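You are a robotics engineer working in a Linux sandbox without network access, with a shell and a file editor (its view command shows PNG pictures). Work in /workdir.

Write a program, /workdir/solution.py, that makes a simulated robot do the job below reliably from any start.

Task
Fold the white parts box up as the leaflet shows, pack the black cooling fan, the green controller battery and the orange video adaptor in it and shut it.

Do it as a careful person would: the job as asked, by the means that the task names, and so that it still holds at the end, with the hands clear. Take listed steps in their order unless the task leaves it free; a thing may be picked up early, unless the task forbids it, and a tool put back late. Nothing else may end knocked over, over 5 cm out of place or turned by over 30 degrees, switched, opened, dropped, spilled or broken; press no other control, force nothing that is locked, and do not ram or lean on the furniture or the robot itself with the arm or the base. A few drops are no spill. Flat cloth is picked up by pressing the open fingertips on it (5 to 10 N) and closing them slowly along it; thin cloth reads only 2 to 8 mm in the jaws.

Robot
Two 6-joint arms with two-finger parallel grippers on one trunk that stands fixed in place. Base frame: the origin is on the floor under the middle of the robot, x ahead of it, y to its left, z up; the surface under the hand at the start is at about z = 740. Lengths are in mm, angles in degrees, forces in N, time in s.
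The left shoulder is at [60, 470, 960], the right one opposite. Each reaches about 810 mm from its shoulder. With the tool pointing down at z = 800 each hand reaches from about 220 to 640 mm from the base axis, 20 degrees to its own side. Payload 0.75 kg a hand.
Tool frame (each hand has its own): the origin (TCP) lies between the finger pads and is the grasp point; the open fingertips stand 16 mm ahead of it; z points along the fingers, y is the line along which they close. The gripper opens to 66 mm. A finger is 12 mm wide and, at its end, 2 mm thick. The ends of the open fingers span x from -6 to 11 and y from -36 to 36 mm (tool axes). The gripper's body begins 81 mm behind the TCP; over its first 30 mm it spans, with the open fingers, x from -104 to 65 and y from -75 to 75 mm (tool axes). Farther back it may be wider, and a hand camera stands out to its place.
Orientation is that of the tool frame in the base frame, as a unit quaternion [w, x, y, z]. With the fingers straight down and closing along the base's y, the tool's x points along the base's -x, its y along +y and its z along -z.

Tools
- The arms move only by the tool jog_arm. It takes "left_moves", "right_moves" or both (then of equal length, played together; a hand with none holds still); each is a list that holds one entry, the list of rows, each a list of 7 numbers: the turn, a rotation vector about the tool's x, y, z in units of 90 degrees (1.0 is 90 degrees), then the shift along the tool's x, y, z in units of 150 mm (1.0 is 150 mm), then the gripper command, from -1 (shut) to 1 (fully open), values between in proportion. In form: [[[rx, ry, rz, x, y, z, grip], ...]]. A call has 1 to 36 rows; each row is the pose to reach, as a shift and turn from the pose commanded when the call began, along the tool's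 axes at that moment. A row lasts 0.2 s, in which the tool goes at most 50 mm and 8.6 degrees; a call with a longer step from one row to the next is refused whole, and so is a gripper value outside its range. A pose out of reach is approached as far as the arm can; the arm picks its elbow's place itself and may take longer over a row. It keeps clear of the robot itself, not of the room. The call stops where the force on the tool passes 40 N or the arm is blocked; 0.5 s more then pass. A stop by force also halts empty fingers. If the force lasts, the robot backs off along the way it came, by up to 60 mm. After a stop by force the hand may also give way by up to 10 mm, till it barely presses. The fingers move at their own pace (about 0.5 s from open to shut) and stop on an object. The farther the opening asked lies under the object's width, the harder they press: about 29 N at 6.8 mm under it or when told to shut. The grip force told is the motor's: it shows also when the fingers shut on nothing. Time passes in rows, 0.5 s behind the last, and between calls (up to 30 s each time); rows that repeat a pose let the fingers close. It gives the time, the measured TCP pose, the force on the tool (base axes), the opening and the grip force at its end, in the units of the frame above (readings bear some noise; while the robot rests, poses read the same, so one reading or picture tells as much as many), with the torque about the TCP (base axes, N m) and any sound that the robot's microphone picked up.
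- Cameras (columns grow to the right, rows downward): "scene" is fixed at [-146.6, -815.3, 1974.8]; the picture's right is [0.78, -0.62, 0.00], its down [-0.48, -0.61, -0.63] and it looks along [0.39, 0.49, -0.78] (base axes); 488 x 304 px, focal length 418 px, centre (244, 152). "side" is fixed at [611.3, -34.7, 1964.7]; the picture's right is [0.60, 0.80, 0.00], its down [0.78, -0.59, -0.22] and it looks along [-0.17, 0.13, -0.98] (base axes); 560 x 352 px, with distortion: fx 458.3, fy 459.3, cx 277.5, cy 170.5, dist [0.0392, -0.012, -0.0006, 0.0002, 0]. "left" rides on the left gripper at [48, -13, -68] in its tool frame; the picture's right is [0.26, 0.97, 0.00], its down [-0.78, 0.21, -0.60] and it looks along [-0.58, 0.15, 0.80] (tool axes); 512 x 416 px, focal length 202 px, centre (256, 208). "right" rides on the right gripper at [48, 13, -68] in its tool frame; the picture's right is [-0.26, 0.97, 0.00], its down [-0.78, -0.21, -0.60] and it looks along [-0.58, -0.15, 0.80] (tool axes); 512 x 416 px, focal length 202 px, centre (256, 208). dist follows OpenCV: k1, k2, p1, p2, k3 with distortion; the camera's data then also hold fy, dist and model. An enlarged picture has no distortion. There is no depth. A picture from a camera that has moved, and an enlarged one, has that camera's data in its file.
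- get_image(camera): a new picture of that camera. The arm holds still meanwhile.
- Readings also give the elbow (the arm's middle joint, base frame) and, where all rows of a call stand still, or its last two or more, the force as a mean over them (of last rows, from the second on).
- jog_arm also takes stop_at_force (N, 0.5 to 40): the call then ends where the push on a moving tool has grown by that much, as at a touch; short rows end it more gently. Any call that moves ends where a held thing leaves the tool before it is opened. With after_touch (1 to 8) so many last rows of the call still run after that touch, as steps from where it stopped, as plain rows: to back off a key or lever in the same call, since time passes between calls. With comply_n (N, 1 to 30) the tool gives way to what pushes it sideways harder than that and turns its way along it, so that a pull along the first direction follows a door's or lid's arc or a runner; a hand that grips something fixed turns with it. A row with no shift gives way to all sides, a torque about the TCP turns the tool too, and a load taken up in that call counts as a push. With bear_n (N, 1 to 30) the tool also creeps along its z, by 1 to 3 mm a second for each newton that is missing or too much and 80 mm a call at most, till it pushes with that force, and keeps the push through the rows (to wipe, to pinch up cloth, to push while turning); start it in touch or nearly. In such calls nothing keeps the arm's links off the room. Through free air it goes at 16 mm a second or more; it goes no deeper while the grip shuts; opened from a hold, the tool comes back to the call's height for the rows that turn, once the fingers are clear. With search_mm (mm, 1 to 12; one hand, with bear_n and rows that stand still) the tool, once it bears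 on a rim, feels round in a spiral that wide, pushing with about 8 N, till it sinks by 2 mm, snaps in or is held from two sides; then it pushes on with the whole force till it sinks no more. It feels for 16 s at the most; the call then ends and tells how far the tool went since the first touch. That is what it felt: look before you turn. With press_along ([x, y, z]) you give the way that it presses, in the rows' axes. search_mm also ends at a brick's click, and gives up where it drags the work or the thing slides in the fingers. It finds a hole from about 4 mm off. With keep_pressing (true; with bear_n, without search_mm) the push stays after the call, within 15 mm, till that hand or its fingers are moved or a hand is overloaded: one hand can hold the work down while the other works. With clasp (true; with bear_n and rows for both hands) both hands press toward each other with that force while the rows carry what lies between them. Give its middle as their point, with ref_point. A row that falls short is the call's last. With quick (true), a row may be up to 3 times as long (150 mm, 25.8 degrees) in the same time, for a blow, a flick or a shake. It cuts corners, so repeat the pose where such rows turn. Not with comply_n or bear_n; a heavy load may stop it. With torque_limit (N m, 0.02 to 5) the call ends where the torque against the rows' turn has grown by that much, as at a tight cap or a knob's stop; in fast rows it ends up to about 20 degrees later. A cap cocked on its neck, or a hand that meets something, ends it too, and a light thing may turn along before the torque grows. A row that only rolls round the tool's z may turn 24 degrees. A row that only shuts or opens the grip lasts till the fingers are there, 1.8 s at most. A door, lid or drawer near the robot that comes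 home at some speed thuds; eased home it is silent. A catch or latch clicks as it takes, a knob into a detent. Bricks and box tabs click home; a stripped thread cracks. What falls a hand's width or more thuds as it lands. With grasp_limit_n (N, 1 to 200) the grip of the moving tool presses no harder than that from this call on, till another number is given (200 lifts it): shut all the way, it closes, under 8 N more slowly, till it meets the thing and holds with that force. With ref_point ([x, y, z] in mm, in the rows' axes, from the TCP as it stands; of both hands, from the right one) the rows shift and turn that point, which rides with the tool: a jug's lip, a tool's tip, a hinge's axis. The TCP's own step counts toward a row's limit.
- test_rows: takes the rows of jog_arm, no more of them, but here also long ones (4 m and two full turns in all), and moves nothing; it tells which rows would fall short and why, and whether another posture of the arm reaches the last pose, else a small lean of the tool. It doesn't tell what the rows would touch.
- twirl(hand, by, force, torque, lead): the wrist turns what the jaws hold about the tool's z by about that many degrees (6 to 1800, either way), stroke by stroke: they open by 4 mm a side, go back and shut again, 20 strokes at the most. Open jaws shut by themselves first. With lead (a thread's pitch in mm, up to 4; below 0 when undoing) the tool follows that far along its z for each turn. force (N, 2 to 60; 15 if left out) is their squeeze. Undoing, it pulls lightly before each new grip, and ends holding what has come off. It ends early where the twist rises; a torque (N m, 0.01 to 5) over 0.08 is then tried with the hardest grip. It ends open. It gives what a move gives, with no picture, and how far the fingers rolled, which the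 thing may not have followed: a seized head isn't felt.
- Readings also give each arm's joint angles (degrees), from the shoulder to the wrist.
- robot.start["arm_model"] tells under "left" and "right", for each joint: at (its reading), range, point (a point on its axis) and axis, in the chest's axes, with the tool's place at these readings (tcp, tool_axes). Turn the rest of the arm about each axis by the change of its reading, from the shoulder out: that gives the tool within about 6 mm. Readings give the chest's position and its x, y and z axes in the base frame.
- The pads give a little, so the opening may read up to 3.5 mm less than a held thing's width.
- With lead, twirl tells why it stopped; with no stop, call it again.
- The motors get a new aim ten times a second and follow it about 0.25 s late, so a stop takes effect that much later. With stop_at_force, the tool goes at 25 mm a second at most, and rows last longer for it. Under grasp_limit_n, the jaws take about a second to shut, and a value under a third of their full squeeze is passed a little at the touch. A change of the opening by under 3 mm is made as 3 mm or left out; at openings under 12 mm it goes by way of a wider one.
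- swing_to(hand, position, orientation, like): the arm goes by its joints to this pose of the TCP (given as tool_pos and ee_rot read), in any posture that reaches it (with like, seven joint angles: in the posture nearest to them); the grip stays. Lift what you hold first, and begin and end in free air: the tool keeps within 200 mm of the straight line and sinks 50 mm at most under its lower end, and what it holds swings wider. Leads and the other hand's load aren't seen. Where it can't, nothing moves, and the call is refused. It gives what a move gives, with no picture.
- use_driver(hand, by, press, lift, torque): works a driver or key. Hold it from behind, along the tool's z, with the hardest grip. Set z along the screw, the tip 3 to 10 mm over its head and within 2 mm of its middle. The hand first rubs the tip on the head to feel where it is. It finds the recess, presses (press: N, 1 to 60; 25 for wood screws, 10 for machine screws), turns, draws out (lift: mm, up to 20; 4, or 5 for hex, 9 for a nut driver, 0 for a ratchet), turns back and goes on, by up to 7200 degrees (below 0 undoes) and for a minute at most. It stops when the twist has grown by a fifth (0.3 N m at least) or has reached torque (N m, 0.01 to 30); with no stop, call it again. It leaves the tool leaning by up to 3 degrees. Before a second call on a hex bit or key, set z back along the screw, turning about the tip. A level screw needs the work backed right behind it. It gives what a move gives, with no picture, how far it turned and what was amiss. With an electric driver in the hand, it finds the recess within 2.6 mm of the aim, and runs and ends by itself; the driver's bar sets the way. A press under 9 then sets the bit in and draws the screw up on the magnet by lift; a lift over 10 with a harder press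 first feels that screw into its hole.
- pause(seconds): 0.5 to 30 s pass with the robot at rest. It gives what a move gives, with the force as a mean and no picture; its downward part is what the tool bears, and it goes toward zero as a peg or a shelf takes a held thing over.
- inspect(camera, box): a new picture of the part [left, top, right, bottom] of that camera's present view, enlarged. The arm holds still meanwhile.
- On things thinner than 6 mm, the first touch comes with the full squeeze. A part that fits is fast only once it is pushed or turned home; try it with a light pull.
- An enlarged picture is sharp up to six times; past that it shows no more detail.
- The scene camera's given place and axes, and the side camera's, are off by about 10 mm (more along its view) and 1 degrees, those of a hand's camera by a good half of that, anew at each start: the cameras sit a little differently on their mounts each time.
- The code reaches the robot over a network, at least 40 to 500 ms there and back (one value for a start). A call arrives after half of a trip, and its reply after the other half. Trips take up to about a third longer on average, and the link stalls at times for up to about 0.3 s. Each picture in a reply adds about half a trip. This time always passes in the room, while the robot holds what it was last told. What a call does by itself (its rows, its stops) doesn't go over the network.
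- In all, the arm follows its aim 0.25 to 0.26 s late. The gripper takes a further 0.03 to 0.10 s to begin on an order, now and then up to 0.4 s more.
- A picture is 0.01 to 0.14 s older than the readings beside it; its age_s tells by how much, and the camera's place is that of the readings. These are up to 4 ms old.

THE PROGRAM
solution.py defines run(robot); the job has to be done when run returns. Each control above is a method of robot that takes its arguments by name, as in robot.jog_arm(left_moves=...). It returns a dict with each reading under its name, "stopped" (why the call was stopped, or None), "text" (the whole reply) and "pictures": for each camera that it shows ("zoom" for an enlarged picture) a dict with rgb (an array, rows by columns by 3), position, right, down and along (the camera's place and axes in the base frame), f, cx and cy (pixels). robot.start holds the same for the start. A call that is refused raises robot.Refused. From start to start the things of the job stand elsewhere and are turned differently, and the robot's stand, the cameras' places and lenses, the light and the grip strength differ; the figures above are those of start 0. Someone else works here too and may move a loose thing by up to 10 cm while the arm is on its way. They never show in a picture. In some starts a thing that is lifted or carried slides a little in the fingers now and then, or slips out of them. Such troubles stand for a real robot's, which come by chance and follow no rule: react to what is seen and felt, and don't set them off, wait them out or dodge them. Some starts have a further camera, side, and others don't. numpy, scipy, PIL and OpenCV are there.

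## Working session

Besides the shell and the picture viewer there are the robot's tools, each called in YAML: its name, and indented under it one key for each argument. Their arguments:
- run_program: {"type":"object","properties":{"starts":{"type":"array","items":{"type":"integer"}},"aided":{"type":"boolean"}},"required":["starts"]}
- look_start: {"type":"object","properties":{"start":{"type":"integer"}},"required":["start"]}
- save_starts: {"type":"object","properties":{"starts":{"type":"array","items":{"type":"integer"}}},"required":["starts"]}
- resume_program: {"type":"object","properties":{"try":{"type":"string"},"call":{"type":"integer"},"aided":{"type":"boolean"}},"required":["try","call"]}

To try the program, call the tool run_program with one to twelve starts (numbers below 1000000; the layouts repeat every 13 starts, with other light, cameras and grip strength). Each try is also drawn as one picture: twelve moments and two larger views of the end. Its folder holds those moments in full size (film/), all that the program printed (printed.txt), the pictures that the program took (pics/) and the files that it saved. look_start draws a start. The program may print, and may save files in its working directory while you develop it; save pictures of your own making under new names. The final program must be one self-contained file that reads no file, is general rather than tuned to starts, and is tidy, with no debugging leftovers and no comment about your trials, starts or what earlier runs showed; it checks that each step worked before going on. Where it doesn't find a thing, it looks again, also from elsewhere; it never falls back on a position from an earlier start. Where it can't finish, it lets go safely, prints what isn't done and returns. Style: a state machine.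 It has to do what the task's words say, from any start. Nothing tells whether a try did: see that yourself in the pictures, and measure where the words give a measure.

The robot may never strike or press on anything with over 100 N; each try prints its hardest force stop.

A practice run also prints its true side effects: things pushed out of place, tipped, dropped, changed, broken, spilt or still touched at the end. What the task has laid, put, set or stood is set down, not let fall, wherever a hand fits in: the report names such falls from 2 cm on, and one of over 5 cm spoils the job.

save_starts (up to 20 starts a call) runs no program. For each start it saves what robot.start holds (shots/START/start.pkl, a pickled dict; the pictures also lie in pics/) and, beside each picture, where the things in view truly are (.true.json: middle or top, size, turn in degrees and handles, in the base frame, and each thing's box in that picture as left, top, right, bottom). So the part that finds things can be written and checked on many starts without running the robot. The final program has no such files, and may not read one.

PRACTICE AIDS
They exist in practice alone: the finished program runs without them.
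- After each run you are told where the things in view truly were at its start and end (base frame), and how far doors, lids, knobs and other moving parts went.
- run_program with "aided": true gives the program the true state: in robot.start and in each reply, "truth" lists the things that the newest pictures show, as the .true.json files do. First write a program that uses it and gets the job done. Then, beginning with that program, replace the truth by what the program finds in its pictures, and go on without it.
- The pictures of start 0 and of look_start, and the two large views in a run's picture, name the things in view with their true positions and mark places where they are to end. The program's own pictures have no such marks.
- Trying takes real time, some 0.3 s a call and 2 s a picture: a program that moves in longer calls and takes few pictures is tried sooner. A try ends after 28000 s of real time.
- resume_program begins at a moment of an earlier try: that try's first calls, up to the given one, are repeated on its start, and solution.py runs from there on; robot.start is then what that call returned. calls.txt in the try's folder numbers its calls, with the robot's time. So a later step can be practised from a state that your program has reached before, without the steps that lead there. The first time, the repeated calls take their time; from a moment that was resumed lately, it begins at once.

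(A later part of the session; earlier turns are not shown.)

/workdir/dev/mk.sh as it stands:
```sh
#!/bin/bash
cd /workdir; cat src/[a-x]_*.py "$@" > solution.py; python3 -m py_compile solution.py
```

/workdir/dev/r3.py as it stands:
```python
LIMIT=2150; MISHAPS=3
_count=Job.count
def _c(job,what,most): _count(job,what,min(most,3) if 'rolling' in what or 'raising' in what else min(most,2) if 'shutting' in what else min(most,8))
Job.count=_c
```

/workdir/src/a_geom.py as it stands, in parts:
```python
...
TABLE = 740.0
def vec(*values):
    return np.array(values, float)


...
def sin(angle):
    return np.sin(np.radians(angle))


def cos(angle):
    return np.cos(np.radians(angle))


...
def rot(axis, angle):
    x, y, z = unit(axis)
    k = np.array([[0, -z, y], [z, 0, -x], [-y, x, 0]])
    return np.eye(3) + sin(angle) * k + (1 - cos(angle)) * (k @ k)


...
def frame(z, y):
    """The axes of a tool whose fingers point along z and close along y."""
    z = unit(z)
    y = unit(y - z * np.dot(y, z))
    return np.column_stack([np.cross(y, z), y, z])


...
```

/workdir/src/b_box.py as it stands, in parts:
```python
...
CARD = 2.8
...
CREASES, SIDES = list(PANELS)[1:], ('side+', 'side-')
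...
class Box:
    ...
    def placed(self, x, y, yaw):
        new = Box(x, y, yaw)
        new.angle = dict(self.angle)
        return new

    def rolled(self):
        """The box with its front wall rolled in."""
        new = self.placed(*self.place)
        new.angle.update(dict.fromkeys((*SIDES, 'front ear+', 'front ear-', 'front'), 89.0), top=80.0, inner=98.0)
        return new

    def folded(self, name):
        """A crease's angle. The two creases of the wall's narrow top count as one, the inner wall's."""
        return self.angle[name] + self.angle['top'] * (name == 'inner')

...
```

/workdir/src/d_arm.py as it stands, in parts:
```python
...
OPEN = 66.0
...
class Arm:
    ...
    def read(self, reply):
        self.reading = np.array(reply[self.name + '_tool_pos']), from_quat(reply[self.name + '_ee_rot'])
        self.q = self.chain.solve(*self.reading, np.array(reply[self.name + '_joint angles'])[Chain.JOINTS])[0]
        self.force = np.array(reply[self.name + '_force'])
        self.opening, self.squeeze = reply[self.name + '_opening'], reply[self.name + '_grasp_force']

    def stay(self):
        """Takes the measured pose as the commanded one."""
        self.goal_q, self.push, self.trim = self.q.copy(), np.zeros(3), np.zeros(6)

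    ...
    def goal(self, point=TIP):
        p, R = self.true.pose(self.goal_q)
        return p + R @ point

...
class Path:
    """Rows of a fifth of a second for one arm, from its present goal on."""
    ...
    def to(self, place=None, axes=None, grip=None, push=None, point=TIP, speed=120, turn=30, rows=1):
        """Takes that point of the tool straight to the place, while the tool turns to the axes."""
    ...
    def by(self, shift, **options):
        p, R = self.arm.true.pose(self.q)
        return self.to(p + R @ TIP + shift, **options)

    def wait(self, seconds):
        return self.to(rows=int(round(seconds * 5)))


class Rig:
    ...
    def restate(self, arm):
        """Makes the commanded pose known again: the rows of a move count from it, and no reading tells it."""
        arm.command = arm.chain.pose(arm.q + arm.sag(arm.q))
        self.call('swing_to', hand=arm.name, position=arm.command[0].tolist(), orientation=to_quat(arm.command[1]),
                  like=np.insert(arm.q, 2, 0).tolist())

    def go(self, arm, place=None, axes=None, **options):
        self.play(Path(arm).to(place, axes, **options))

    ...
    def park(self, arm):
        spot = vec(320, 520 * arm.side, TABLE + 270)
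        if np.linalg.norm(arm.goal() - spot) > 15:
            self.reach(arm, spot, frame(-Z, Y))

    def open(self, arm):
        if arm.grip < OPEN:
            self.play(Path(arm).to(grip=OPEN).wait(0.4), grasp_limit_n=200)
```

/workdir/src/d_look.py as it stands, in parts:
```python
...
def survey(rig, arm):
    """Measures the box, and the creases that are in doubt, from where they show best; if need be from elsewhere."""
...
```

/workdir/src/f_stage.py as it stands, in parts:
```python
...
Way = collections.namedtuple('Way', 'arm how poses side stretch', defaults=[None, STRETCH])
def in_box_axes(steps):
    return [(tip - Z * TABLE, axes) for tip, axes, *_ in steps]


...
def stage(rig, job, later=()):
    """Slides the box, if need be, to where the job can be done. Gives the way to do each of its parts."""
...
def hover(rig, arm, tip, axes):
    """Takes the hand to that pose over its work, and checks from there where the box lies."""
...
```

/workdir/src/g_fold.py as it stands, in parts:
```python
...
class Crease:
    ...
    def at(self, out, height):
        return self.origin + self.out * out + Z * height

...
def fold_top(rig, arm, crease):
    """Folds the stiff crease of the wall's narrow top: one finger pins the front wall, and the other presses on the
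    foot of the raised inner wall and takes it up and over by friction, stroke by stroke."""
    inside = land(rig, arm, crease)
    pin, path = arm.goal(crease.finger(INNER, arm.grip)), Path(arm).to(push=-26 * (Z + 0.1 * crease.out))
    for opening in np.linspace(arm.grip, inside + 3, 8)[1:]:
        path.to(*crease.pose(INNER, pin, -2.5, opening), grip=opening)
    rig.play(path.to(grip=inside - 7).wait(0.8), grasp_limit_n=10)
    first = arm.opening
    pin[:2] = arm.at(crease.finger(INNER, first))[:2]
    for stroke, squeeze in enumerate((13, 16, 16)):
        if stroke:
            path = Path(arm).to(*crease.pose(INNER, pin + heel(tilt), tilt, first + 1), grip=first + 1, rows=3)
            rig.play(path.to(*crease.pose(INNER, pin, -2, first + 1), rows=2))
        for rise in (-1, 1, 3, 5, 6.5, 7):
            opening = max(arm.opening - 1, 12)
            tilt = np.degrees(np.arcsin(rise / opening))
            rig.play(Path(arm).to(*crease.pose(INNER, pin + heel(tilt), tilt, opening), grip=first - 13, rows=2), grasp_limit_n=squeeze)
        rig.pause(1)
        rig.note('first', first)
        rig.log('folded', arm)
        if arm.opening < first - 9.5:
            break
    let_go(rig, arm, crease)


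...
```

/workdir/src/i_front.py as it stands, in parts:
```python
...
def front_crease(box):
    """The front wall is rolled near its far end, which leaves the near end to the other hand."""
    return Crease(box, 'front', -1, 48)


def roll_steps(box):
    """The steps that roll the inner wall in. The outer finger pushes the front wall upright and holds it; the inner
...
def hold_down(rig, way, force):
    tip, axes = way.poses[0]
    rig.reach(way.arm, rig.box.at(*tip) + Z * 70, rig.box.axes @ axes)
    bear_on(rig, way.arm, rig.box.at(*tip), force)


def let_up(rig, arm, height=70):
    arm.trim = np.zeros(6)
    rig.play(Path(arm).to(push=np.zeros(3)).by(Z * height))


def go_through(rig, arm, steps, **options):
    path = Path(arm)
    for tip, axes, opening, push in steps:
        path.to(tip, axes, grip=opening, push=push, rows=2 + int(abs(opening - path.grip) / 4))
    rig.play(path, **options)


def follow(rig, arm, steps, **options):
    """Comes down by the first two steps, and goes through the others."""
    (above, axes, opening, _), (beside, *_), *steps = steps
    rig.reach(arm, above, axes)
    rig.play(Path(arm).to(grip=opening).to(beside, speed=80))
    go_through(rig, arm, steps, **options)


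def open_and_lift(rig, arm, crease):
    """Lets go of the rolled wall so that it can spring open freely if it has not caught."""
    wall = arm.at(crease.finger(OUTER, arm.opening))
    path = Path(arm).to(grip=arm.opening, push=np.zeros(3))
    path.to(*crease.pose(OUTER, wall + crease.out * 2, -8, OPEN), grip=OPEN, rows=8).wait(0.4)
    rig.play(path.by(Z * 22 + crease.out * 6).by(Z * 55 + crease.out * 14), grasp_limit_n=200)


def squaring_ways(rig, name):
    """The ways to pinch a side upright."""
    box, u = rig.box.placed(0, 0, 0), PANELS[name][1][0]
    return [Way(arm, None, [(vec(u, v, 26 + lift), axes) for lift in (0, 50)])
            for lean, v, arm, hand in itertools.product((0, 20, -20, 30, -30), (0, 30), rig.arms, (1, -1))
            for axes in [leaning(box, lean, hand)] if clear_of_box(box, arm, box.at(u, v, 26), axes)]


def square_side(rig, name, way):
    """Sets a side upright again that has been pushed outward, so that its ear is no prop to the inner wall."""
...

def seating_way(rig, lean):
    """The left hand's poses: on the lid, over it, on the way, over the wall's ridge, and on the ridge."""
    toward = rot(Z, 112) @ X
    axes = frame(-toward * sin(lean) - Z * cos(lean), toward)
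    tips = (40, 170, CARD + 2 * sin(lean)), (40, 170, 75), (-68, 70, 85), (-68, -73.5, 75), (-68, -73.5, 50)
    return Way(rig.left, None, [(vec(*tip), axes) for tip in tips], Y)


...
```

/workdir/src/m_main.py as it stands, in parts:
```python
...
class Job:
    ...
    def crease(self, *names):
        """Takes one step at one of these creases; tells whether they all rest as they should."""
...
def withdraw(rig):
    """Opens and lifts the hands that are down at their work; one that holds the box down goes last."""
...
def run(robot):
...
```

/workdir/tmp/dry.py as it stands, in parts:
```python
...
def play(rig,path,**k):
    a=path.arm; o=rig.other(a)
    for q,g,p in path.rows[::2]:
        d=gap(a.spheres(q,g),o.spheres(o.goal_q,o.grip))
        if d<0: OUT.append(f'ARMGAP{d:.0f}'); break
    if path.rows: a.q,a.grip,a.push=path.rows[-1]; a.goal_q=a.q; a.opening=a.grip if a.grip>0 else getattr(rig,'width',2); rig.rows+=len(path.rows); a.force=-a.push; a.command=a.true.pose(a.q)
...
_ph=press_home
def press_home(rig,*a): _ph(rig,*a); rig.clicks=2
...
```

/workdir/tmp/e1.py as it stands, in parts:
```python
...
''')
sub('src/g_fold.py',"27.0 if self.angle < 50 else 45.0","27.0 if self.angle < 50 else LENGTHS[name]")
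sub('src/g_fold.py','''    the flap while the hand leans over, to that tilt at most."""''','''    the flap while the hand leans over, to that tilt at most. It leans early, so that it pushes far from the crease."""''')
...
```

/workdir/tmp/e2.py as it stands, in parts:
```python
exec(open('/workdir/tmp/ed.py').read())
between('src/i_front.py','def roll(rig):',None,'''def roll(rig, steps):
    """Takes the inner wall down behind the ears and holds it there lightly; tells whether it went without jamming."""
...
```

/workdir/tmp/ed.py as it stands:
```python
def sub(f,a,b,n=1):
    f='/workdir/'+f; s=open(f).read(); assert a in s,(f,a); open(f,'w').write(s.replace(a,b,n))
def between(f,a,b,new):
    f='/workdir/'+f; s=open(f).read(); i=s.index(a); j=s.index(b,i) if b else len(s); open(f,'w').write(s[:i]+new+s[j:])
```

```bash
cd /workdir; python3 - <<'E'
exec(open('tmp/ed.py').read())
sub('src/g_fold.py',"grip=first - 13, rows=2)","grip=first - 15.5, rows=2)")
sub('src/g_fold.py',"if arm.opening < first - 9.5:","if stroke and arm.opening < first - 10.5:")
between('src/i_front.py','def seating_way',None,'''def holding_way(rig, lean):
    """The left hand's poses to hold the lid down, leaning away from the other hand."""
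    toward = rot(Z, 112) @ X
    axes = frame(-toward * sin(lean) - Z * cos(lean), toward)
    return Way(rig.left, None, [(vec(40, 170, CARD + 2 * sin(lean) + lift), axes) for lift in (0, 70)], Y)


def roll_job(rig):
    """The right hand rolls the wall while the left one holds the lid down."""
    steps = roll_steps(rig.box.placed(0, 0, 0))
    rolling = Way(rig.right, None, in_box_axes([steps[i] for i in (0, 1, 5, 10, 14, -1)]), -Y)
    return [[rolling], [holding_way(rig, lean) for lean in (35, 25)], *(squaring_ways(rig, name) for name in SIDES)]


def roll(rig, arm, steps):
    """Takes the inner wall down behind the ears and pinches it there; tells whether it went without jamming."""
    follow(rig, arm, steps[:-7], grasp_limit_n=200)
    for step in steps[-7:]:
        go_through(rig, arm, [step])
        if (arm.at() - arm.goal())[2] > 6:
            rig.log('jammed', arm)
            return False
    rig.log('pinched', arm)
    return arm.opening < 20


def rock(rig, arm, crease):
    """Pinches the rolled wall hard and rocks it inward and back, farther each time, till its tabs click home."""
    tip, axes = arm.goal(), arm.goal_axes
    for most in (8, 10, 12, 12):
        for lean in (0, most / 2, most, 0) * (rig.clicks < 2):
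            turn = rot(np.cross(crease.out, Z), lean)
            rig.go(arm, crease.origin + turn @ (tip - crease.origin), turn @ axes, grip=0, push=-12 * Z - lean / 2 * crease.out, rows=3)
            rig.log(f'rocked {lean}', arm)


def roll_wall(rig):
    """Rolls the inner wall in over the ears and works it down till its tabs click into the floor."""
    (left, right), (_, holding, *squaring) = rig.arms, stage(rig, roll_job(rig))
    rig.log('--- roll')
    if rig.box.folded('inner') < 150:
        rig.clicks = 0
        for name, way in zip(SIDES, squaring):
            square_side(rig, name, way)
    rig.park(right)
    hold_down(rig, holding, 14)
    hover(rig, right, *roll_steps(rig.box)[0][:2])
    rig.doubts = {'front': (36, 88), 'inner': (76, 140), 'side+': (64, 92), 'side-': (64, 92)}
    if roll(rig, right, roll_steps(rig.box)):
        rock(rig, right, front_crease(rig.box))
    open_and_lift(rig, right, front_crease(rig.box))
    let_up(rig, left)
    rig.park(left)
    if rig.clicks >= 2:
        rig.box, rig.doubts = rig.box.rolled(), {}
    survey(rig, right)
''')
E
cat src/j_lid.py src/k_pack.py
```

```text
# ---------------------------------------------------------------- the lid

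def on_lid(box, back, lid, u, along, inward):
    """The point so far along the lid from its crease and so far to its inner side, for these angles."""
    return box.at(u, 76.6 + 45.1 * cos(back) + along * cos(back + lid) - inward * sin(back + lid),
                  CARD / 2 + 45.1 * sin(back) + along * sin(back + lid) + inward * cos(back + lid))


def lid_turn(box):
    """How far the lid has turned from the table."""
    return box.angle['back'] + box.angle['lid']


def lift_steps(box, side, hand):
    """The steps that lift the lid off the table by one of its wings, and let it come to rest."""
    def step(angle, opening, inward=14):
        axes = leaning(box, np.interp(angle, (0, 70), (10, -15)), hand)
        return on_lid(box, angle, 0, 82 * side, 75 + angle / 70, inward), axes, opening, np.zeros(3)

    first = max(0, box.angle['back'])
    angles = [*np.linspace(first, 70, 8), 58, 46, 38]
    return [step(first, 30, 75), step(first, 30), *(step(angle, 0) for angle in angles), step(38, 30), step(38, 30, 80)]


def pushing(box, hand, turn):
    """The pose in which the fingers stand behind the lid when it has turned that far from the table."""
    back = np.interp(turn, (0, 60, 100), (0, 60, 91))
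    along, inward = np.interp(turn, (50, 110), (105, 65)), np.interp(turn, (90, 170), (-6, -2))
    return on_lid(box, back, turn - back, 0, along, inward), leaning(box, np.interp(turn, (50, 120), (50, 35)), hand)


def push_steps(box, hand, last):
    """The steps that take the hand behind the lid and push it till it has turned that far from the table."""
    first = min(lid_turn(box), last)
    tip, axes = pushing(box, hand, first)
    edge = box.local(on_lid(box, box.angle['back'], box.angle['lid'], 0, 143, 0))
    behind = box.at(0, max(edge[1], box.local(tip)[1]) + 22, tip[2] - TABLE - 12)
    poses = [(behind + Z * 90, axes), (behind, axes)]
    poses += [pushing(box, hand, turn) for turn in np.linspace(first, last, int((last - first) / 8) + 2)]
    return [(*pose, 50, np.zeros(3)) for pose in poses]


def pushing_ways(rig, first, last):
    box = Box(0, 0, 0)
    box.fold('back', first)
    return [Way(rig.left, hand, in_box_axes([*steps[:2], *steps[:1:-4][::-1]]), Y)
            for hand in (-1, 1) for steps in [push_steps(box, hand, last)]]


def raise_job(rig):
    """The left hand lifts the lid and pushes it up while the right one holds the floor down."""
    lifting = [Way(rig.left, how, in_box_axes(lift_steps(Box(0, 0, 0), *how)[::3]), Y)
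               for how in itertools.product((-1, 1), (1, -1))]
    pinning = [way for way in pinning_ways(rig.right, (0, -15), (-25, -15), -Y) if way.poses[0][1][0, 1] < 0]
    return [lifting, pushing_ways(rig, 16, 102), pinning]


def raise_back(rig, later):
    """Folds the back wall up, with the lid on it."""
    arm, (lifting, pushes, pinning) = rig.left, stage(rig, raise_job(rig), later)
    rig.log(f'--- raise {lifting.how} {pushes.how}')
    rig.park(rig.right)
    hover(rig, arm, *lift_steps(rig.box, *lifting.how)[0][:2])
    hold_down(rig, pinning, 17)
    if rig.box.angle['back'] < 12:
        rig.doubts = {'back': (0, 40)}
        follow(rig, arm, lift_steps(rig.box, *lifting.how), grasp_limit_n=8)
        rig.log('lifted', arm)
        rig.box.fold('back', 17)
        survey(rig, arm)
    if rig.box.angle['back'] >= 12:
        steps, rig.doubts = push_steps(rig.box, pushes.how, 102), {'back': (10, 64), 'lid': (-4, 20)}
        follow(rig, arm, steps, grasp_limit_n=200)
        rig.log('up', arm)
        path = Path(arm).wait(1)
        for tip, axes, *_ in [*steps[-2:2:-1], *steps[1::-1]]:
            path.to(tip, axes)
        rig.play(path)
        rig.box.fold('back', 40)
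    let_up(rig, rig.right)
    rig.park(rig.right)
    survey(rig, arm)


def tucking(box):
    """The right hand's poses for shutting: as a stop at the front wall, ahead of the flap, pushing it in, and holding
    it in."""
    low, high = leaning(box, -45, 1), leaning(box, -13, 1)
    return [(box.at(0, -82, 30), low), (box.at(0, -105, 58), high), (box.at(0, -71, 58), high), (box.at(0, -71, 48), high)]


def shut_job(rig):
    """The left hand pushes the lid over while the right one tucks the flap in."""
    return [pushing_ways(rig, 38, 180)[:1], [Way(rig.right, None, in_box_axes(tucking(Box(0, 0, 0))), -Y)]]


def shut_lid(rig):
    """Pushes the lid over, bends the flap in behind the front wall, and presses the lid down."""
    (left, right), ((_, hand, *_), _) = rig.arms, stage(rig, shut_job(rig))
    rig.log('--- shut')
    rig.park(left)
    stop, axes = tucking(rig.box)[0]
    hover(rig, right, stop + rig.box.axes @ (0, -35, 50), axes)
    box, back = rig.box, rig.box.axes @ -Y
    (stop, _), ahead, (bent, _), (held, _) = tucking(box)
    rig.play(Path(right).to(stop + back * 15, grip=50).to(stop, speed=40))
    rig.doubts = {'back': (40, 94), 'lid': (0, 98)}
    follow(rig, left, push_steps(box, hand, 159), grasp_limit_n=200)
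    rig.log('over', left)
    rig.play(Path(right).by(back * 23 + Z * 5, speed=60).to(*ahead))
    for short in (14, 6, 0):
        rig.go(right, bent + back * short, speed=20)
        rig.insist(right)
        rig.log('flap', right)
    rig.go(left, *pushing(box, hand, 164), rows=3)
    rig.play(Path(right).to(held, speed=20).to(push=-8 * Z))
    rig.log('pinned', right)
    rig.play(Path(left).to(*pushing(box, hand, 168), rows=3).wait(0.4).to(*pushing(box, hand, 173), rows=3).wait(0.4))
    rig.log('entered', left)
    right.trim = np.zeros(6)
    rig.play(Path(right).to(push=np.zeros(3)).by(back * 6 + Z * 3).by(back * 40).by(Z * 40))
    for turn in range(176, 190, 2):
        rig.play(Path(left).to(*pushing(box, hand, turn), rows=2).wait(0.2))
        rig.log(f'down {turn} {left.at()[2] - TABLE:.1f}', left)
        if left.at()[2] < TABLE + 50.5:
            break
    rig.play(Path(left).wait(2).by(Z * 80, speed=50))
    box.angle.update({'back': 90, 'lid': 90, 'flap': 90, 'wing+': 90, 'wing-': 90})
    rig.park(right)
    survey(rig, left)


# ---------------------------------------------------------------- moving the things

# A hold on a thing: the arm, the yaw that the hand takes it to have, how far the hand leans back along that yaw, and
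# which way round the hand is.
Grip = collections.namedtuple('Grip', 'arm yaw lean hand')
MOST_LEAN = 20      # with more, the hand in the box would touch the front wall


def holding(middle, grip):
    """The pose of a hand that holds a thing across its width."""
    along = rot(Z, grip.yaw) @ X
    axes = frame(along * sin(grip.lean) - Z * cos(grip.lean), np.cross(Z, along) * grip.hand)
    return middle + Z * (3 + 4 * sin(grip.lean)) + along * (4 - 10 * (grip.lean > 30)) * sin(grip.lean), axes


def obstacles(rig, item):
    """The other things, and what stands up of the box, as spheres."""
    box = rig.box.spheres()
    return np.vstack([box[box[:, 2] > TABLE + 8]] + [other.spheres() for other in rig.items.values() if other.name != item.name])


def gripping(rig, item, middle, grip, opening):
    """The posture in which the hand holds the thing there, if it has room to come and go; else None."""
    arm, (tip, axes) = grip.arm, holding(middle, grip)
    if np.linalg.norm(tip - 216 * axes[:, 2] - arm.true.points[1]) > FULL_STRETCH:
        return None
    postures, things = [arm.posture(tip + Z * lift, axes) for lift in (0, 35, 75)], obstacles(rig, item)
    for q in postures:
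        if q is None or arm.true.margin(q) < 4 or q[4] < 12:
            return None
        if gap(arm.spheres(q, opening)[:-16], things) < -2 or rig.room_gap(arm, *arm.true.pose(q)) < 6:
            return None
    return postures[0]


def grips(rig, item, arms, skews=(0,)):
    """The holds that can be had on the thing where it lies, with their postures, the plainest first."""
    for skew, lean, arm, turn, hand in itertools.product(skews, range(0, 41, 10), arms, range(0, 360, item.symmetry), (1, -1)):
        grip = Grip(arm, item.yaw + turn + skew, lean, hand)
        q = gripping(rig, item, item.middle, grip, OPEN if skew else item.width + 18)
        if q is not None:
            yield grip, q


def approach(rig, name, choose):
    """Brings a hand over the thing and looks at it from there, till it lies where the hand expects it.
    choose: gives the grip for the thing, and where to take it; or None."""
    for _ in range(5):
        item = rig.items[name]
        choice = choose(item)
        if choice is None:
            return None
        arm, (tip, axes) = choice[0].arm, holding(item.middle, choice[0])
        rig.park(rig.other(arm))
        rig.open(arm)
        rig.reach(arm, tip + Z * 75, axes)
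        if name not in note_items(rig, rig.view(arm)):
            find_thing(rig, name)
            rig.park(rig.other(arm))
            rig.reach(arm, tip + Z * 75, axes)
        now = rig.items[name]
        turned = wrap(now.yaw - item.yaw, item.symmetry)
        if np.linalg.norm(now.middle - item.middle) < 8 and abs(turned) < 8:
            return choice[0]._replace(yaw=choice[0].yaw + turned), *choice[1:]
    raise Failed(f'the {name} does not stay where it is')


def carrying_height(rig, item, arm, poses):
    """The least height at which the hand takes the thing from one pose to the other, clear of all else."""
    things = obstacles(rig, item)
    for lift in (26, 58, 110, 180):
        start, end = (arm.posture(tip + Z * lift, axes) for tip, axes in poses)
        if start is not None and end is not None:
            load = np.c_[(item.spheres()[:, :3] - poses[0][0]) @ poses[0][1] + TIP, item.spheres()[:, 3]]
            for q in np.linspace(start, end, 25):
                p, R = arm.true.pose(q)
                carried = np.c_[p + load[:, :3] @ R.T, load[:, 3]]
                if gap(carried, things) < 1 or carried[:, 2].min() < TABLE + 25 or rig.clearance(arm, q, things, item.width) < 0:
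                    break
            else:
                return lift
    raise Unreachable(f'there is no clear way for the {item.name}')


def carry(rig, name, grip, middle, yaw):
    """Takes the thing up, and sets it down there with the hand at that yaw."""
    item, arm = rig.items[name], grip.arm
    (tip, axes), (goal, goal_axes) = poses = holding(item.middle, grip), holding(middle, grip._replace(yaw=yaw))
    lift, skew = carrying_height(rig, item, arm, poses), abs(wrap(grip.yaw - item.yaw, item.symmetry))
    opening = OPEN if skew > 5 else item.width + 18
    rig.log(f'--- carry {name} {arm.name} lean {grip.lean} skew {skew:.0f} lift {lift} to {middle[:2]}')
    rig.play(Path(arm).to(tip + Z * 30, axes, grip=opening).to(tip, speed=50).wait(0.2))
    rig.play(Path(arm).to(grip=0).wait(0.6).by(Z * 12, speed=50), grasp_limit_n=20)
    rig.log('taken', arm)
    held = -6 < arm.opening - item.width < 3 + skew / 2
    if held:
        rig.play(Path(arm).to(tip + Z * lift).swing(arm.posture(goal + Z * lift, goal_axes)))
        rig.log('carried', arm)
        if arm.opening > item.width - 10:
            rig.play(Path(arm).to(goal + Z * 6, speed=70).to(goal - Z, speed=25).wait(0.2))
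            rig.log('down', arm)
            rig.items[name] = Item(name, *middle[:2], yaw + item.yaw - grip.yaw, middle[2] - TABLE)
    else:
        rig.go(arm, tip, speed=50)
    path = Path(arm).to(grip=max(arm.opening, item.width) + 10).wait(0.6)
    rig.play(path.by(Z * np.clip(TABLE + 80 - arm.goal()[2], 0, 80), speed=90).to(grip=OPEN).wait(0.4), grasp_limit_n=200)
    if name not in note_items(rig, rig.view(arm)):
        find_thing(rig, name)


def free_spots(rig, item, arm):
    """Spots on the table, clear of the box and of all that shows there, the best for laying a thing aside first."""
    wanted = vec(330, -250 if arm is rig.right else -110, TABLE)
    spots = np.array([wanted + (x, y, 0) for x in range(-45, 151, 15) for y in range(-75, 166, 15)])
    disc = np.array([(x, y, 0) for x in range(-42, 43, 3) for y in range(-42, 43, 3) if np.hypot(x, y) < 43])
    postures = viewpoints(rig, arm, wanted + (40, 30, 0), 280, 380, 20)
    postures.sort(key=lambda q: apart(q, arm.q) / 1000 - np.mean(arm.foreseen(q).sample(arm.open_view.usable, arm.foreseen(q).project(spots), 0)))
    for view in visit(rig, arm, postures, 1):
        busy = np.float32((np.linalg.norm(view.slope, axis=2) > 0.5) | (view.usable == 0))
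        costs = 4000 * (1 - view.sample(1 - busy, view.project(spots[:, None] + disc), 0).mean(1))
        costs += np.linalg.norm(spots - wanted, axis=1) + 3 * np.maximum(spots[:, 1] - wanted[1] - 35, 0)
        others = [other.middle for other in rig.items.values() if other.name != item.name]
        return [spot for spot in spots[np.argsort(costs)] if all(np.linalg.norm(spot - other) > 88 for other in others)
                and distance_to(Item(item.name, *spot[:2], 0), footprint(rig.box), rig.box.place) > 55]
    return []


def clear_away(rig, name):
    """Lays a thing aside, where the right hand reaches it well and it is not in the box's way."""
    spots = {}

    def choose(item):
        for skews, arm in itertools.product(((0, 15, -15), (28, -28, 40, -40)), (rig.right, rig.left)):
            for grip, q in itertools.islice(grips(rig, item, [arm], skews), 4):
                if arm not in spots:
                    rig.park(rig.other(arm))
                    spots[arm] = free_spots(rig, item, arm)
                turns = wrap(90 - item.yaw, item.symmetry), 0, 30, -30, 60, -60, 90, -90
                for spot, turn in itertools.product(spots[arm][:120], turns):
                    there = gripping(rig, item, spot, grip._replace(yaw=grip.yaw + turn), item.width + 10)
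                    if there is not None and np.abs(there - q).max() < 130:
                        return grip, spot, grip.yaw + turn
        return None

    choice = approach(rig, name, choose)
    if choice is None:
        raise Failed(f'no hand can lay the {name} aside')
    carry(rig, name, *choice)


def pack_job(rig):
    """The right hand sets each thing into its place."""
    def way(slot, grip):
        tip, axes = holding(vec(*slot, CARD), grip)
        return Way(rig.right, None, [(tip + Z * lift, axes) for lift in (0, 75)], -Y)

    return [[way(slot, Grip(rig.right, 90, lean, hand)) for lean in range(0, MOST_LEAN + 1, 10) for hand in (1, -1)]
            for *_, slot in THINGS.values()]


def in_its_place(item, box):
    return np.linalg.norm(box.local(item.middle)[:2] - item.slot) < 12 and abs(wrap(item.yaw - box.yaw - 90, item.symmetry)) < 20


def pack(rig, name):
    """Sets a thing into its place in the box, or lays it where it can be taken for that."""
    def choose(item):
        middle, yaw, choices = rig.box.at(*item.slot, CARD), rig.box.yaw + 90, []
        for grip, q in grips(rig, item, [rig.right]):
            there = gripping(rig, item, middle, grip._replace(yaw=yaw), item.width + 10)
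            if there is not None and grip.lean <= MOST_LEAN:
                choices.append((grip.lean + np.abs(there - q).max() / 10, grip))
        return (min(choices, key=lambda choice: choice[0])[1], middle, yaw) if choices else None

    choice = approach(rig, name, choose)
    if choice is None:
        clear_away(rig, name)
    else:
        carry(rig, name, *choice)
```

```bash
cd /workdir; python3 - <<'E'
exec(open('tmp/ed.py').read())
between('src/m_main.py','def withdraw','def run(','''def withdraw(rig):
    """Sets down what a hand carries, and opens and lifts the hands that are at their work; one that holds the box
    down goes last."""
    for arm in sorted(rig.arms, key=lambda arm: bool(np.any(arm.push)) and arm.grip == 0):
        carries = arm.grip == 0 and arm.opening > 25
        if carries or arm.at()[2] < TABLE + 75 or np.any(arm.push):
            rig.restate(arm)
            arm.stay()
            if carries:
                with contextlib.suppress(Failed):
                    rig.play(Path(arm).by(Z * min(0, TABLE + 12 - arm.at()[2]), speed=25), stop_at_force=20)
            path = Path(arm).to(grip=arm.opening + 14).wait(0.6).by(Z * 25 - arm.axes[:, 2] * 15, grip=OPEN, speed=40)
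            rig.play(path.by(Z * 50, speed=80), grasp_limit_n=200)


''')
E
cat tmp/dry.py | head -60; dev/mk.sh dev/r3.py; (OMP_NUM_THREADS=1 timeout 500 python3 tmp/dry.py 0 2 4 6 8 10 12 > tmp/d1.txt 2>&1 &  OMP_NUM_THREADS=1 timeout 500 python3 tmp/dry.py 1 3 5 7 9 11 > tmp/d2.txt 2>&1; wait); cut -c1-330 tmp/d1.txt tmp/d2.txt | tail -40
```

```text
import glob,os,sys,json,pickle,time,traceback
os.chdir('/workdir/tmp')
exec(''.join(open(f).read() for f in sorted(glob.glob('/workdir/src/[a-w]_*.py'))))
np.set_printoptions(precision=0,suppress=True,linewidth=200)
NAMES={'fan':'black cooling fan','battery':'green controller battery','adaptor':'orange video adaptor'}
LAY={0:((400,-43,25),(548,32,-80),(495,-71,175))}
OUT=[]
class Fake:
    class Refused(Exception): pass
    def __init__(s,n): s.start=pickle.load(open(f'/workdir/shots/{n}/start.pkl','rb'))
def play(rig,path,**k):
    a=path.arm; o=rig.other(a)
    for q,g,p in path.rows[::2]:
        d=gap(a.spheres(q,g),o.spheres(o.goal_q,o.grip))
        if d<0: OUT.append(f'ARMGAP{d:.0f}'); break
    if path.rows: a.q,a.grip,a.push=path.rows[-1]; a.goal_q=a.q; a.opening=a.grip if a.grip>0 else getattr(rig,'width',2); rig.rows+=len(path.rows); a.force=-a.push; a.command=a.true.pose(a.q)
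Rig.play=play; Rig.call=lambda *a,**k:None; Rig.restate=lambda *a:None; Rig.rows=0
Rig.view=lambda rig,arm:arm.foreseen(arm.q)
Rig.note=lambda rig,*a:OUT.append(' '.join(map(str,a))) if a[0]=='MISHAP' else None
def log(rig,tag,arm=None):
    if tag.startswith('---'): OUT.append(tag[4:].replace('left','L').replace('right','R'))
Rig.log=log; Rig.slip=lambda *a:None
def scoop(rig,arm,c,*a): rig.result=(c.name,54 if c.name!='flap' else 36); rig.go(arm,c.at(10,75),c.axes(15))
def fold_over(rig,arm,c,goal,*a): rig.result=(c.name,0.66*(goal-14)); rig.go(arm,c.at(10,75),c.axes(15))
def fit_box(view,box,doubts,*a):
    b=box.placed(*box.place); r=RIG.__dict__.pop('result',None)
    if r: b.fold(*r)
    b.angle={k:np.float64(v) for k,v in b.angle.items()}
    f=Fit.__new__(Fit); f.box,f.count,f.share=b,200,0.9; f.shows=lambda n:True; return f
recognise_box=fit_box
def vagueness(view,box,doubts): return 0
def note_items(rig,view): return list(THINGS)
_ph=press_home
def press_home(rig,*a): _ph(rig,*a); rig.clicks=2
_carry=carry
def carry(rig,name,*a): rig.width=THINGS[name][1]; _carry(rig,name,*a); rig.width=2
_slide=slide_box
def slide_box(rig,hold,place): OUT.append(f"[{hold.arm.name[0].upper()}{'pinch' if hold.how is None else 'push'} {place}]"); _slide(rig,hold,place)
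def one(n):
    global RIG
    OUT.clear(); job=Job(Fake(n)); RIG=rig=job.rig; T={}; t0=time.time()
    for f in glob.glob(f'/workdir/shots/{n}/pics/*.true.json'): T.update({t['name']:t for t in json.load(open(f))['things']})
    t=T['white parts box']; rig.box=Box(*t['centre'][:2],t['yaw']); rig.items={k:Item(k,*T[v]['centre'][:2],T[v]['yaw']) for k,v in NAMES.items()}
    for a in rig.arms: a.open_view.usable[:]=1; a.open_view.slope[:]=0
    rig.far_limit=max(620,rig.box.spheres()[:,0].max()+12,*[i.middle[0]+30 for i in rig.items.values()])
    for a in reversed(rig.arms): rig.park(a)
    job.state=job.gather
    try:
        while job.state and job.mishaps<3: job.step()
        OUT.append('DONE' if not job.state else 'STUCK '+job.state.__name__)
    except Hopeless as e: OUT.append(f'HOPELESS {e}')
    except Exception: OUT.append(traceback.format_exc()[-700:])
    o=[x for i,x in enumerate(OUT) if VERB or not re.match(r'(side|front|back|inner|wing|flap)',x)]
    return f'{n}: {time.time()-t0:.0f}s '+'; '.join(o)
VERB=os.environ.get('V')
if __name__=='__main__':
    from multiprocessing import Pool
    with Pool(2) as p:
        for r in p.imap(one,[int(a) for a in sys.argv[1:]] or range(13)): print(r,flush=True)
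Traceback (most recent call last):
  File "/workdir/tmp/dry.py", line 33, in <module>
    _ph=press_home
        ^^^^^^^^^^
NameError: name 'press_home' is not defined
Traceback (most recent call last):
  File "/workdir/tmp/dry.py", line 33, in <module>
    _ph=press_home
        ^^^^^^^^^^
NameError: name 'press_home' is not defined
```

```bash
cd /workdir; python3 - <<'E'
exec(open('tmp/ed.py').read())
sub('tmp/dry.py',"_ph=press_home\ndef press_home(rig,*a): _ph(rig,*a); rig.clicks=2","_ph=rock\ndef rock(rig,*a): _ph(rig,*a); rig.clicks=2\ndef fold_top(rig,arm,c): rig.result=(c.name,100); rig.go(arm,c.at(10,75),c.axes(15))")
E
OMP_NUM_THREADS=1 timeout 550 python3 tmp/dry.py 2>&1 | sed -e 's/carry //g; s/ lean [0-9]* skew [0-9]* lift [0-9]* to \[[^]]*\]//g; s/  */ /g; s/\. / /g' | cut -c1-420
```

```text
0: 15s battery L; [Lpinch [405 225 -25.]]; fan R; [Lpinch [345 45 -15.]]; roll; [Lpinch [345 30 -5.]]; raise (-1, 1) -1; battery R; [Lpinch [345 -15 -5.]]; adaptor R; fan R; shut; DONE
1: 11s adaptor R; [Rpush [432 180 8.]]; [Lpinch [405 210 10.]]; [Lpinch [405 225 -25.]]; [Lpinch [375 0 -10.]]; roll; raise (-1, 1) -1; battery R; adaptor R; fan R; shut; DONE
2: 20s [Rpush [544 300 177.]]; [Lpush [495 302 177.]]; [Lpinch [450 300 195.]]; [Lpinch [405 345 195.]]; [Lpinch [405 285 205.]]; battery R; fan R; [Lpinch [345 -15 280.]]; [Rpinch [360 -15 345.]]; roll; [Lpinch [360 -15 360.]]; raise (-1, 1) -1; battery R; adaptor R; fan R; shut; DONE
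3: 11s adaptor L; [Lpinch [405 180 -25.]]; [Lpinch [390 210 -30.]]; fan R; [Lpinch [360 15 -15.]]; roll; [Lpinch [360 15 -5.]]; raise (-1, 1) -1; battery R; adaptor R; fan R; shut; DONE
4: 12s battery R; [Lpinch [375 240 180.]]; [Lpinch [375 270 180.]]; [Lpinch [330 -15 270.]]; [Rpinch [360 -15 335.]]; [Rpinch [360 -15 345.]]; roll; [Lpinch [360 -15 360.]]; raise (-1, 1) -1; battery R; adaptor R; fan R; shut; DONE
5: 12s [Lpinch [420 195 -10.]]; [Lpinch [390 210 -30.]]; [Lpinch [390 0 -10.]]; roll; [Lpinch [390 0 5.]]; raise (-1, 1) -1; [Rpinch [345 -15 5.]]; battery R; adaptor R; fan R; shut; DONE
6: 14s battery R; fan L; [Lpinch [435 330 -5.]]; fan R; [Lpinch [390 -15 -10.]]; roll; [Lpinch [390 -15 5.]]; raise (-1, 1) -1; [Rpinch [390 -45 0.]]; battery R; adaptor R; fan R; shut; DONE
7: 12s [Lpush [407 185 -20.]]; [Lpinch [375 180 -5.]]; [Lpinch [375 225 -20.]]; battery R; [Lpinch [375 0 -10.]]; roll; raise (-1, 1) -1; battery R; adaptor R; fan R; shut; DONE
8: 13s [Lpinch [405 180 -25.]]; [Lpinch [390 210 -30.]]; [Lpinch [360 30 -15.]]; roll; [Lpinch [360 30 0.]]; raise (-1, 1) -1; [Lpinch [360 -30 0.]]; battery R; adaptor R; fan R; shut; DONE
9: 19s fan R; [Lpush [407 204 166.]]; [Lpinch [405 270 165.]]; [Lpinch [390 -15 340.]]; roll; [Lpinch [390 15 355.]]; raise (-1, 1) -1; [Lpinch [375 -30 355.]]; battery R; adaptor R; fan R; shut; DONE
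10: 18s adaptor R; [Lpush [421 190 15.]]; [Lpinch [420 225 -30.]]; battery R; [Lpinch [390 -15 -15.]]; roll; [Lpinch [390 15 -5.]]; raise (-1, 1) -1; [Lpinch [375 -30 -5.]]; battery R; adaptor R; fan R; shut; DONE
11: 16s [Lpinch [405 285 190.]]; [Lpinch [390 285 180.]]; [Lpinch [315 195 280.]]; [Lpinch [390 15 330.]]; [Lpinch [360 -15 340.]]; roll; [Lpinch [375 30 355.]]; raise (-1, 1) -1; [Rpinch [345 -15 365.]]; battery R; adaptor R; fan R; shut; DONE
12: 16s [Lpinch [435 330 195.]]; [Lpinch [420 315 185.]]; [Lpinch [405 285 205.]]; battery R; [Lpinch [330 45 250.]]; [Lpinch [345 45 350.]]; roll; [Lpinch [405 45 355.]]; raise (-1, 1) -1; [Lpinch [375 -30 360.]]; battery R; adaptor R; fan R; shut; DONE
```

```bash
cd /workdir; rm -rf old/src_102; cp -r src old/src_102; dev/mk.sh dev/r3.py; python3 -c "import solution"; df -h /workdir | tail -1
```

```text
/dev/vda        252G  5.5G   76G   7% /
```

run_program:
  starts: [13,14,15,16,17,18,19,20,22,23,24,25]
  aided: true

```text
start 13: the program ran to its end; ended at 1532 s after 537 calls; force stops 0; side effects: none; picture: runs/102_start13/film.png
truly, at the start (base frame, mm): white parts box middle [420.0, 224.0, 741.0], turned 10.0 degrees; black cooling fan middle [400.0, -43.0, 748.0], turned 25.0 degrees; white parts box inside top [420.0, 226.0, 743.0], turned 10.0 degrees; green controller battery middle [548.0, 32.0, 748.0], turned -80.0 degrees; orange video adaptor middle [495.0, -71.0, 748.0], turned 175.0 degrees; white parts box inner wall middle [445.0, 76.0, 741.0], turned to 0.0 degrees (shut 90.0, open 0.0); white parts box left front ear middle [330.0, 106.0, 741.0], turned to -0.0 degrees (shut 90.0, open 0.0); green test plug middle [415.0, -288.0, 745.0], turned 90.0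 degrees; white parts box wall top middle [441.0, 101.0, 741.0], turned to -0.0 degrees (shut 90.0, open 0.0); white parts box back wall middle [403.0, 322.0, 741.0], turned to -0.0 degrees (shut 90.0, open 0.0); white parts box left side middle [312.0, 206.0, 741.0], turned to 0.0 degrees (shut 90.0, open 0.0); white parts box left back ear middle [296.0, 303.0, 741.0], turned to 0.0 degrees (shut 90.0, open 0.0); white parts box front wall middle [437.0, 126.0, 741.0], turned to -0.0 degrees (shut 90.0, open 0.0); red test plug middle [445.0, -312.0, 745.0], turned 90.0 degrees; yellow test plug middle [475.0, -304.0, 745.0], turned 90.0 degrees; white parts box right side middle [528.0, 242.0, 741.0], turned to 0.0 degrees (shut 90.0, open 0.0)
truly, at the end (base frame, mm): white parts box middle [344.0, 18.0, 741.0], turned 1.0 degrees; black cooling fan middle [334.0, -11.0, 751.0], turned 1.0 degrees; white parts box inside top [344.0, 20.0, 743.0], turned 1.0 degrees; green controller battery middle [311.0, 48.0, 751.0], turned -89.0 degrees; orange video adaptor middle [375.0, 41.0, 751.0], turned -89.0 degrees; red test plug middle [445.0, -312.0, 745.0], turned 90.0 degrees; green test plug middle [415.0, -288.0, 745.0], turned 90.0 degrees; yellow test plug middle [475.0, -304.0, 745.0], turned 90.0 degrees; white test plug middle [505.0, -296.0, 745.0], turned 90.0 degrees; black test plug middle [535.0, -288.0, 745.0], turned 90.0 degrees; blue test plug middle [565.0, -312.0, 745.0], turned 90.0 degrees; orange test plug middle [595.0, -304.0, 745.0], turned 90.0 degrees
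truly, parts that move: white parts box inner wall turns from 90 (shut) to 0 (open) degrees: 0 at the start, 0 to 109.6 on the way, 98.1 at the end; white parts box left front ear turns from 90 (shut) to 0 (open) degrees: -0 at the start, -16.8 to 132.8 on the way, 89.6 at the end; white parts box wall top turns from 90 (shut) to 0 (open) degrees: -0 at the start, -0.5 to 105.6 on the way, 80.8 at the end; white parts box back wall turns from 90 (shut) to 0 (open) degrees: -0 at the start, -0.5 to 90.6 on the way, 87.2 at the end; white parts box left side turns from 90 (shut) to 0 (open) degrees: 0 at the start, 0 to 142.2 on the way, 89.1 at the end; white parts box left back ear turns from 90 (shut) to 0 (open) degrees: 0 at the start, -16.7 to 142.7 on the way, 89.4 at the end; white parts box front wall turns from 90 (shut) to 0 (open) degrees: -0 at the start, -0.3 to 96.6 on the way, 89.4 at the end; white parts box right side turns from 90 (shut) to 0 (open) degrees: 0 at the start, 0 to 147.4 on the way, 89.1 at the end

start 14: the program ran to its end; ended at 1633 s after 630 calls; force stops 1, the hardest at 40 N; side effects: none; picture: runs/102_start14/film.png
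truly, at the start (base frame, mm): white parts box middle [445.0, 84.0, 741.0], turned 8.0 degrees; black cooling fan middle [330.0, -191.0, 748.0], turned -58.0 degrees; white parts box inside top [445.0, 86.0, 743.0], turned 8.0 degrees; green controller battery middle [455.0, -177.0, 748.0], turned 96.0 degrees; orange video adaptor middle [597.0, -122.0, 748.0], turned -104.0 degrees; white parts box back wall middle [431.0, 183.0, 741.0], turned to -0.0 degrees (shut 90.0, open 0.0); white parts box left back ear middle [323.0, 167.0, 741.0], turned to 0.0 degrees (shut 90.0, open 0.0); white parts box left side middle [337.0, 69.0, 741.0], turned to 0.0 degrees (shut 90.0, open 0.0); white parts box lid middle [418.0, 276.0, 741.0], turned to 0.0 degrees (shut 90.0, open 0.0); white parts box left lid wing middle [319.0, 265.0, 741.0], turned to 0.0 degrees (shut 90.0, open 0.0); white parts box right back ear middle [539.0, 197.0, 741.0], turned to 0.0 degrees (shut 90.0, open 0.0); white parts box left front ear middle [351.0, -32.0, 741.0], turned to -0.0 degrees (shut 90.0, open 0.0); white parts box right side middle [553.0, 100.0, 741.0], turned to 0.0 degrees (shut 90.0, open 0.0); white parts box right lid wing middle [515.0, 293.0, 741.0], turned to 0.0 degrees (shut 90.0, open 0.0); white parts box front wall middle [459.0, -14.0, 741.0], turned to -0.0 degrees (shut 90.0, open 0.0); white parts box lid flap middle [405.0, 364.0, 741.0], turned to 0.0 degrees (shut 90.0, open 0.0)
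truly, at the end (base frame, mm): white parts box middle [368.0, -43.0, 741.0], turned 0.0 degrees; black cooling fan middle [358.0, -72.0, 751.0], turned -90.0 degrees; white parts box inside top [368.0, -41.0, 743.0], turned 0.0 degrees; green controller battery middle [336.0, -11.0, 751.0], turned 90.0 degrees; orange video adaptor middle [398.0, -16.0, 751.0], turned -90.0 degrees; red test plug middle [445.0, -362.0, 745.0], turned 90.0 degrees; green test plug middle [415.0, -338.0, 745.0], turned 90.0 degrees; yellow test plug middle [475.0, -354.0, 745.0], turned 90.0 degrees; white test plug middle [505.0, -346.0, 745.0], turned 90.0 degrees; black test plug middle [535.0, -338.0, 745.0], turned 90.0 degrees; blue test plug middle [565.0, -362.0, 745.0], turned 90.0 degrees; orange test plug middle [595.0, -354.0, 745.0], turned 90.0 degrees
truly, parts that move: white parts box back wall turns from 90 (shut) to 0 (open) degrees: -0 at the start, -0.7 to 90.6 on the way, 87.3 at the end; white parts box left back ear turns from 90 (shut) to 0 (open) degrees: 0 at the start, -18.1 to 143 on the way, 89.6 at the end; white parts box left side turns from 90 (shut) to 0 (open) degrees: 0 at the start, 0 to 144.5 on the way, 89.5 at the end; white parts box lid turns from 90 (shut) to 0 (open) degrees: 0 at the start, -0.1 to 94.4 on the way, 94.4 at the end; white parts box left lid wing turns from 90 (shut) to 0 (open) degrees: 0 at the start, 0 to 149.1 on the way, 87.6 at the end; white parts box right back ear turns from 90 (shut) to 0 (open) degrees: 0 at the start, -40.9 to 140.6 on the way, 89.5 at the end; white parts box left front ear turns from 90 (shut) to 0 (open) degrees: -0 at the start, -17.8 to 131.4 on the way, 89.6 at the end; white parts box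 right side turns from 90 (shut) to 0 (open) degrees: 0 at the start, 0 to 149.9 on the way, 89.5 at the end

start 15: the program ran to its end; ended at 2168 s after 869 calls; force stops 2, the hardest at 40 N; side effects: parts box lid is still touched; parts box flap is still touched; picture: runs/102_start15/film.png
truly, at the start (base frame, mm): white parts box middle [539.0, 210.0, 741.0], turned 177.0 degrees; black cooling fan middle [321.0, 30.0, 748.0], turned 1.0 degrees; white parts box inside top [539.0, 208.0, 743.0], turned 177.0 degrees; green controller battery middle [417.0, -127.0, 748.0], turned 180.0 degrees; orange video adaptor middle [530.0, -217.0, 748.0], turned 173.0 degrees; white parts box right back ear middle [425.0, 116.0, 741.0], turned to 0.0 degrees (shut 90.0, open 0.0); white parts box right side middle [430.0, 215.0, 741.0], turned to 0.0 degrees (shut 90.0, open 0.0); white parts box right lid wing middle [431.0, 18.0, 741.0], turned to 0.0 degrees (shut 90.0, open 0.0); white parts box back wall middle [534.0, 110.0, 741.0], turned to -0.0 degrees (shut 90.0, open 0.0); white parts box right front ear middle [435.0, 316.0, 741.0], turned to -0.0 degrees (shut 90.0, open 0.0); white parts box lid middle [530.0, 16.0, 741.0], turned to 0.0 degrees (shut 90.0, open 0.0); white parts box front wall middle [543.0, 309.0, 741.0], turned to -0.0 degrees (shut 90.0, open 0.0); white parts box lid flap middle [526.0, -73.0, 741.0], turned to 0.0 degrees (shut 90.0, open 0.0); white parts box wall top middle [545.0, 335.0, 741.0], turned to -0.0 degrees (shut 90.0, open 0.0); white parts box left back ear middle [643.0, 106.0, 741.0], turned to 0.0 degrees (shut 90.0, open 0.0); white parts box inner wall middle [546.0, 360.0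, 741.0], turned to 0.0 degrees (shut 90.0, open 0.0)
truly, at the end (base frame, mm): white parts box middle [386.0, -95.0, 741.0], turned 9.0 degrees; black cooling fan middle [380.0, -120.0, 751.0], turned 9.0 degrees; white parts box inside top [386.0, -94.0, 743.0], turned 9.0 degrees; green controller battery middle [349.0, -70.0, 751.0], turned -81.0 degrees; orange video adaptor middle [409.0, -64.0, 751.0], turned -81.0 degrees; white parts box lid middle [381.0, -66.0, 841.0], turned to 39.5 degrees (shut 90.0, open 0.0); white parts box lid flap middle [391.0, -129.0, 897.0], turned to 46.8 degrees (shut 90.0, open 0.0); white parts box back wall middle [374.0, -20.0, 764.0], turned to 90.6 degrees (shut 90.0, open 0.0); white parts box right lid wing middle [464.0, -68.0, 833.0], turned to 90.1 degrees (shut 90.0, open 0.0); white parts box left lid wing middle [297.0, -94.0, 833.0], turned to 72.2 degrees (shut 90.0, open 0.0); white parts box right back ear middle [435.0, -14.0, 764.0], turned to 90.0 degrees (shut 90.0, open 0.0); white parts box left back ear middle [313.0, -33.0, 765.0], turned to 90.0 degrees (shut 90.0, open 0.0); white parts box wall top middle [397.0, -168.0, 787.0], turned to 80.8 degrees (shut 90.0, open 0.0); white parts box inner wall middle [397.0, -164.0, 765.0], turned to 98.1 degrees (shut 90.0, open 0.0); white parts box right side middle [472.0, -82.0, 764.0], turned to 88.7 degrees (shut 90.0, open 0.0); white parts box front wall middle [398.0, -171.0, 764.0], turned to 89.4 degrees (shut 90.0, open 0.0)
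truly, parts that move: white parts box right back ear turns from 90 (shut) to 0 (open) degrees: 0 at the start, -19.6 to 146 on the way, 90 at the end; white parts box right side turns from 90 (shut) to 0 (open) degrees: 0 at the start, 0 to 145.1 on the way, 88.7 at the end; white parts box right lid wing turns from 90 (shut) to 0 (open) degrees: 0 at the start, 0 to 158.9 on the way, 90.1 at the end; white parts box back wall turns from 90 (shut) to 0 (open) degrees: -0 at the start, -0.6 to 91.2 on the way, 90.6 at the end; white parts box right front ear turns from 90 (shut) to 0 (open) degrees: -0 at the start, -19.2 to 140.6 on the way, 89.6 at the end; white parts box lid turns from 90 (shut) to 0 (open) degrees: 0 at the start, -0.9 to 45 on the way, 39.5 at the end; white parts box front wall turns from 90 (shut) to 0 (open) degrees: -0 at the start, -0.3 to 92.8 on the way, 89.4 at the end; white parts box lid flap turns from 90 (shut) to 0 (open) degrees: 0 at the start, -0.1 to 150.1 on the way, 46.8 at the end
Not done: stopped while shutting the lid: dev stop

start 16: the program ran to its end; ended at 1934 s after 666 calls; force stops 0; side effects: none; picture: runs/102_start16/film.png
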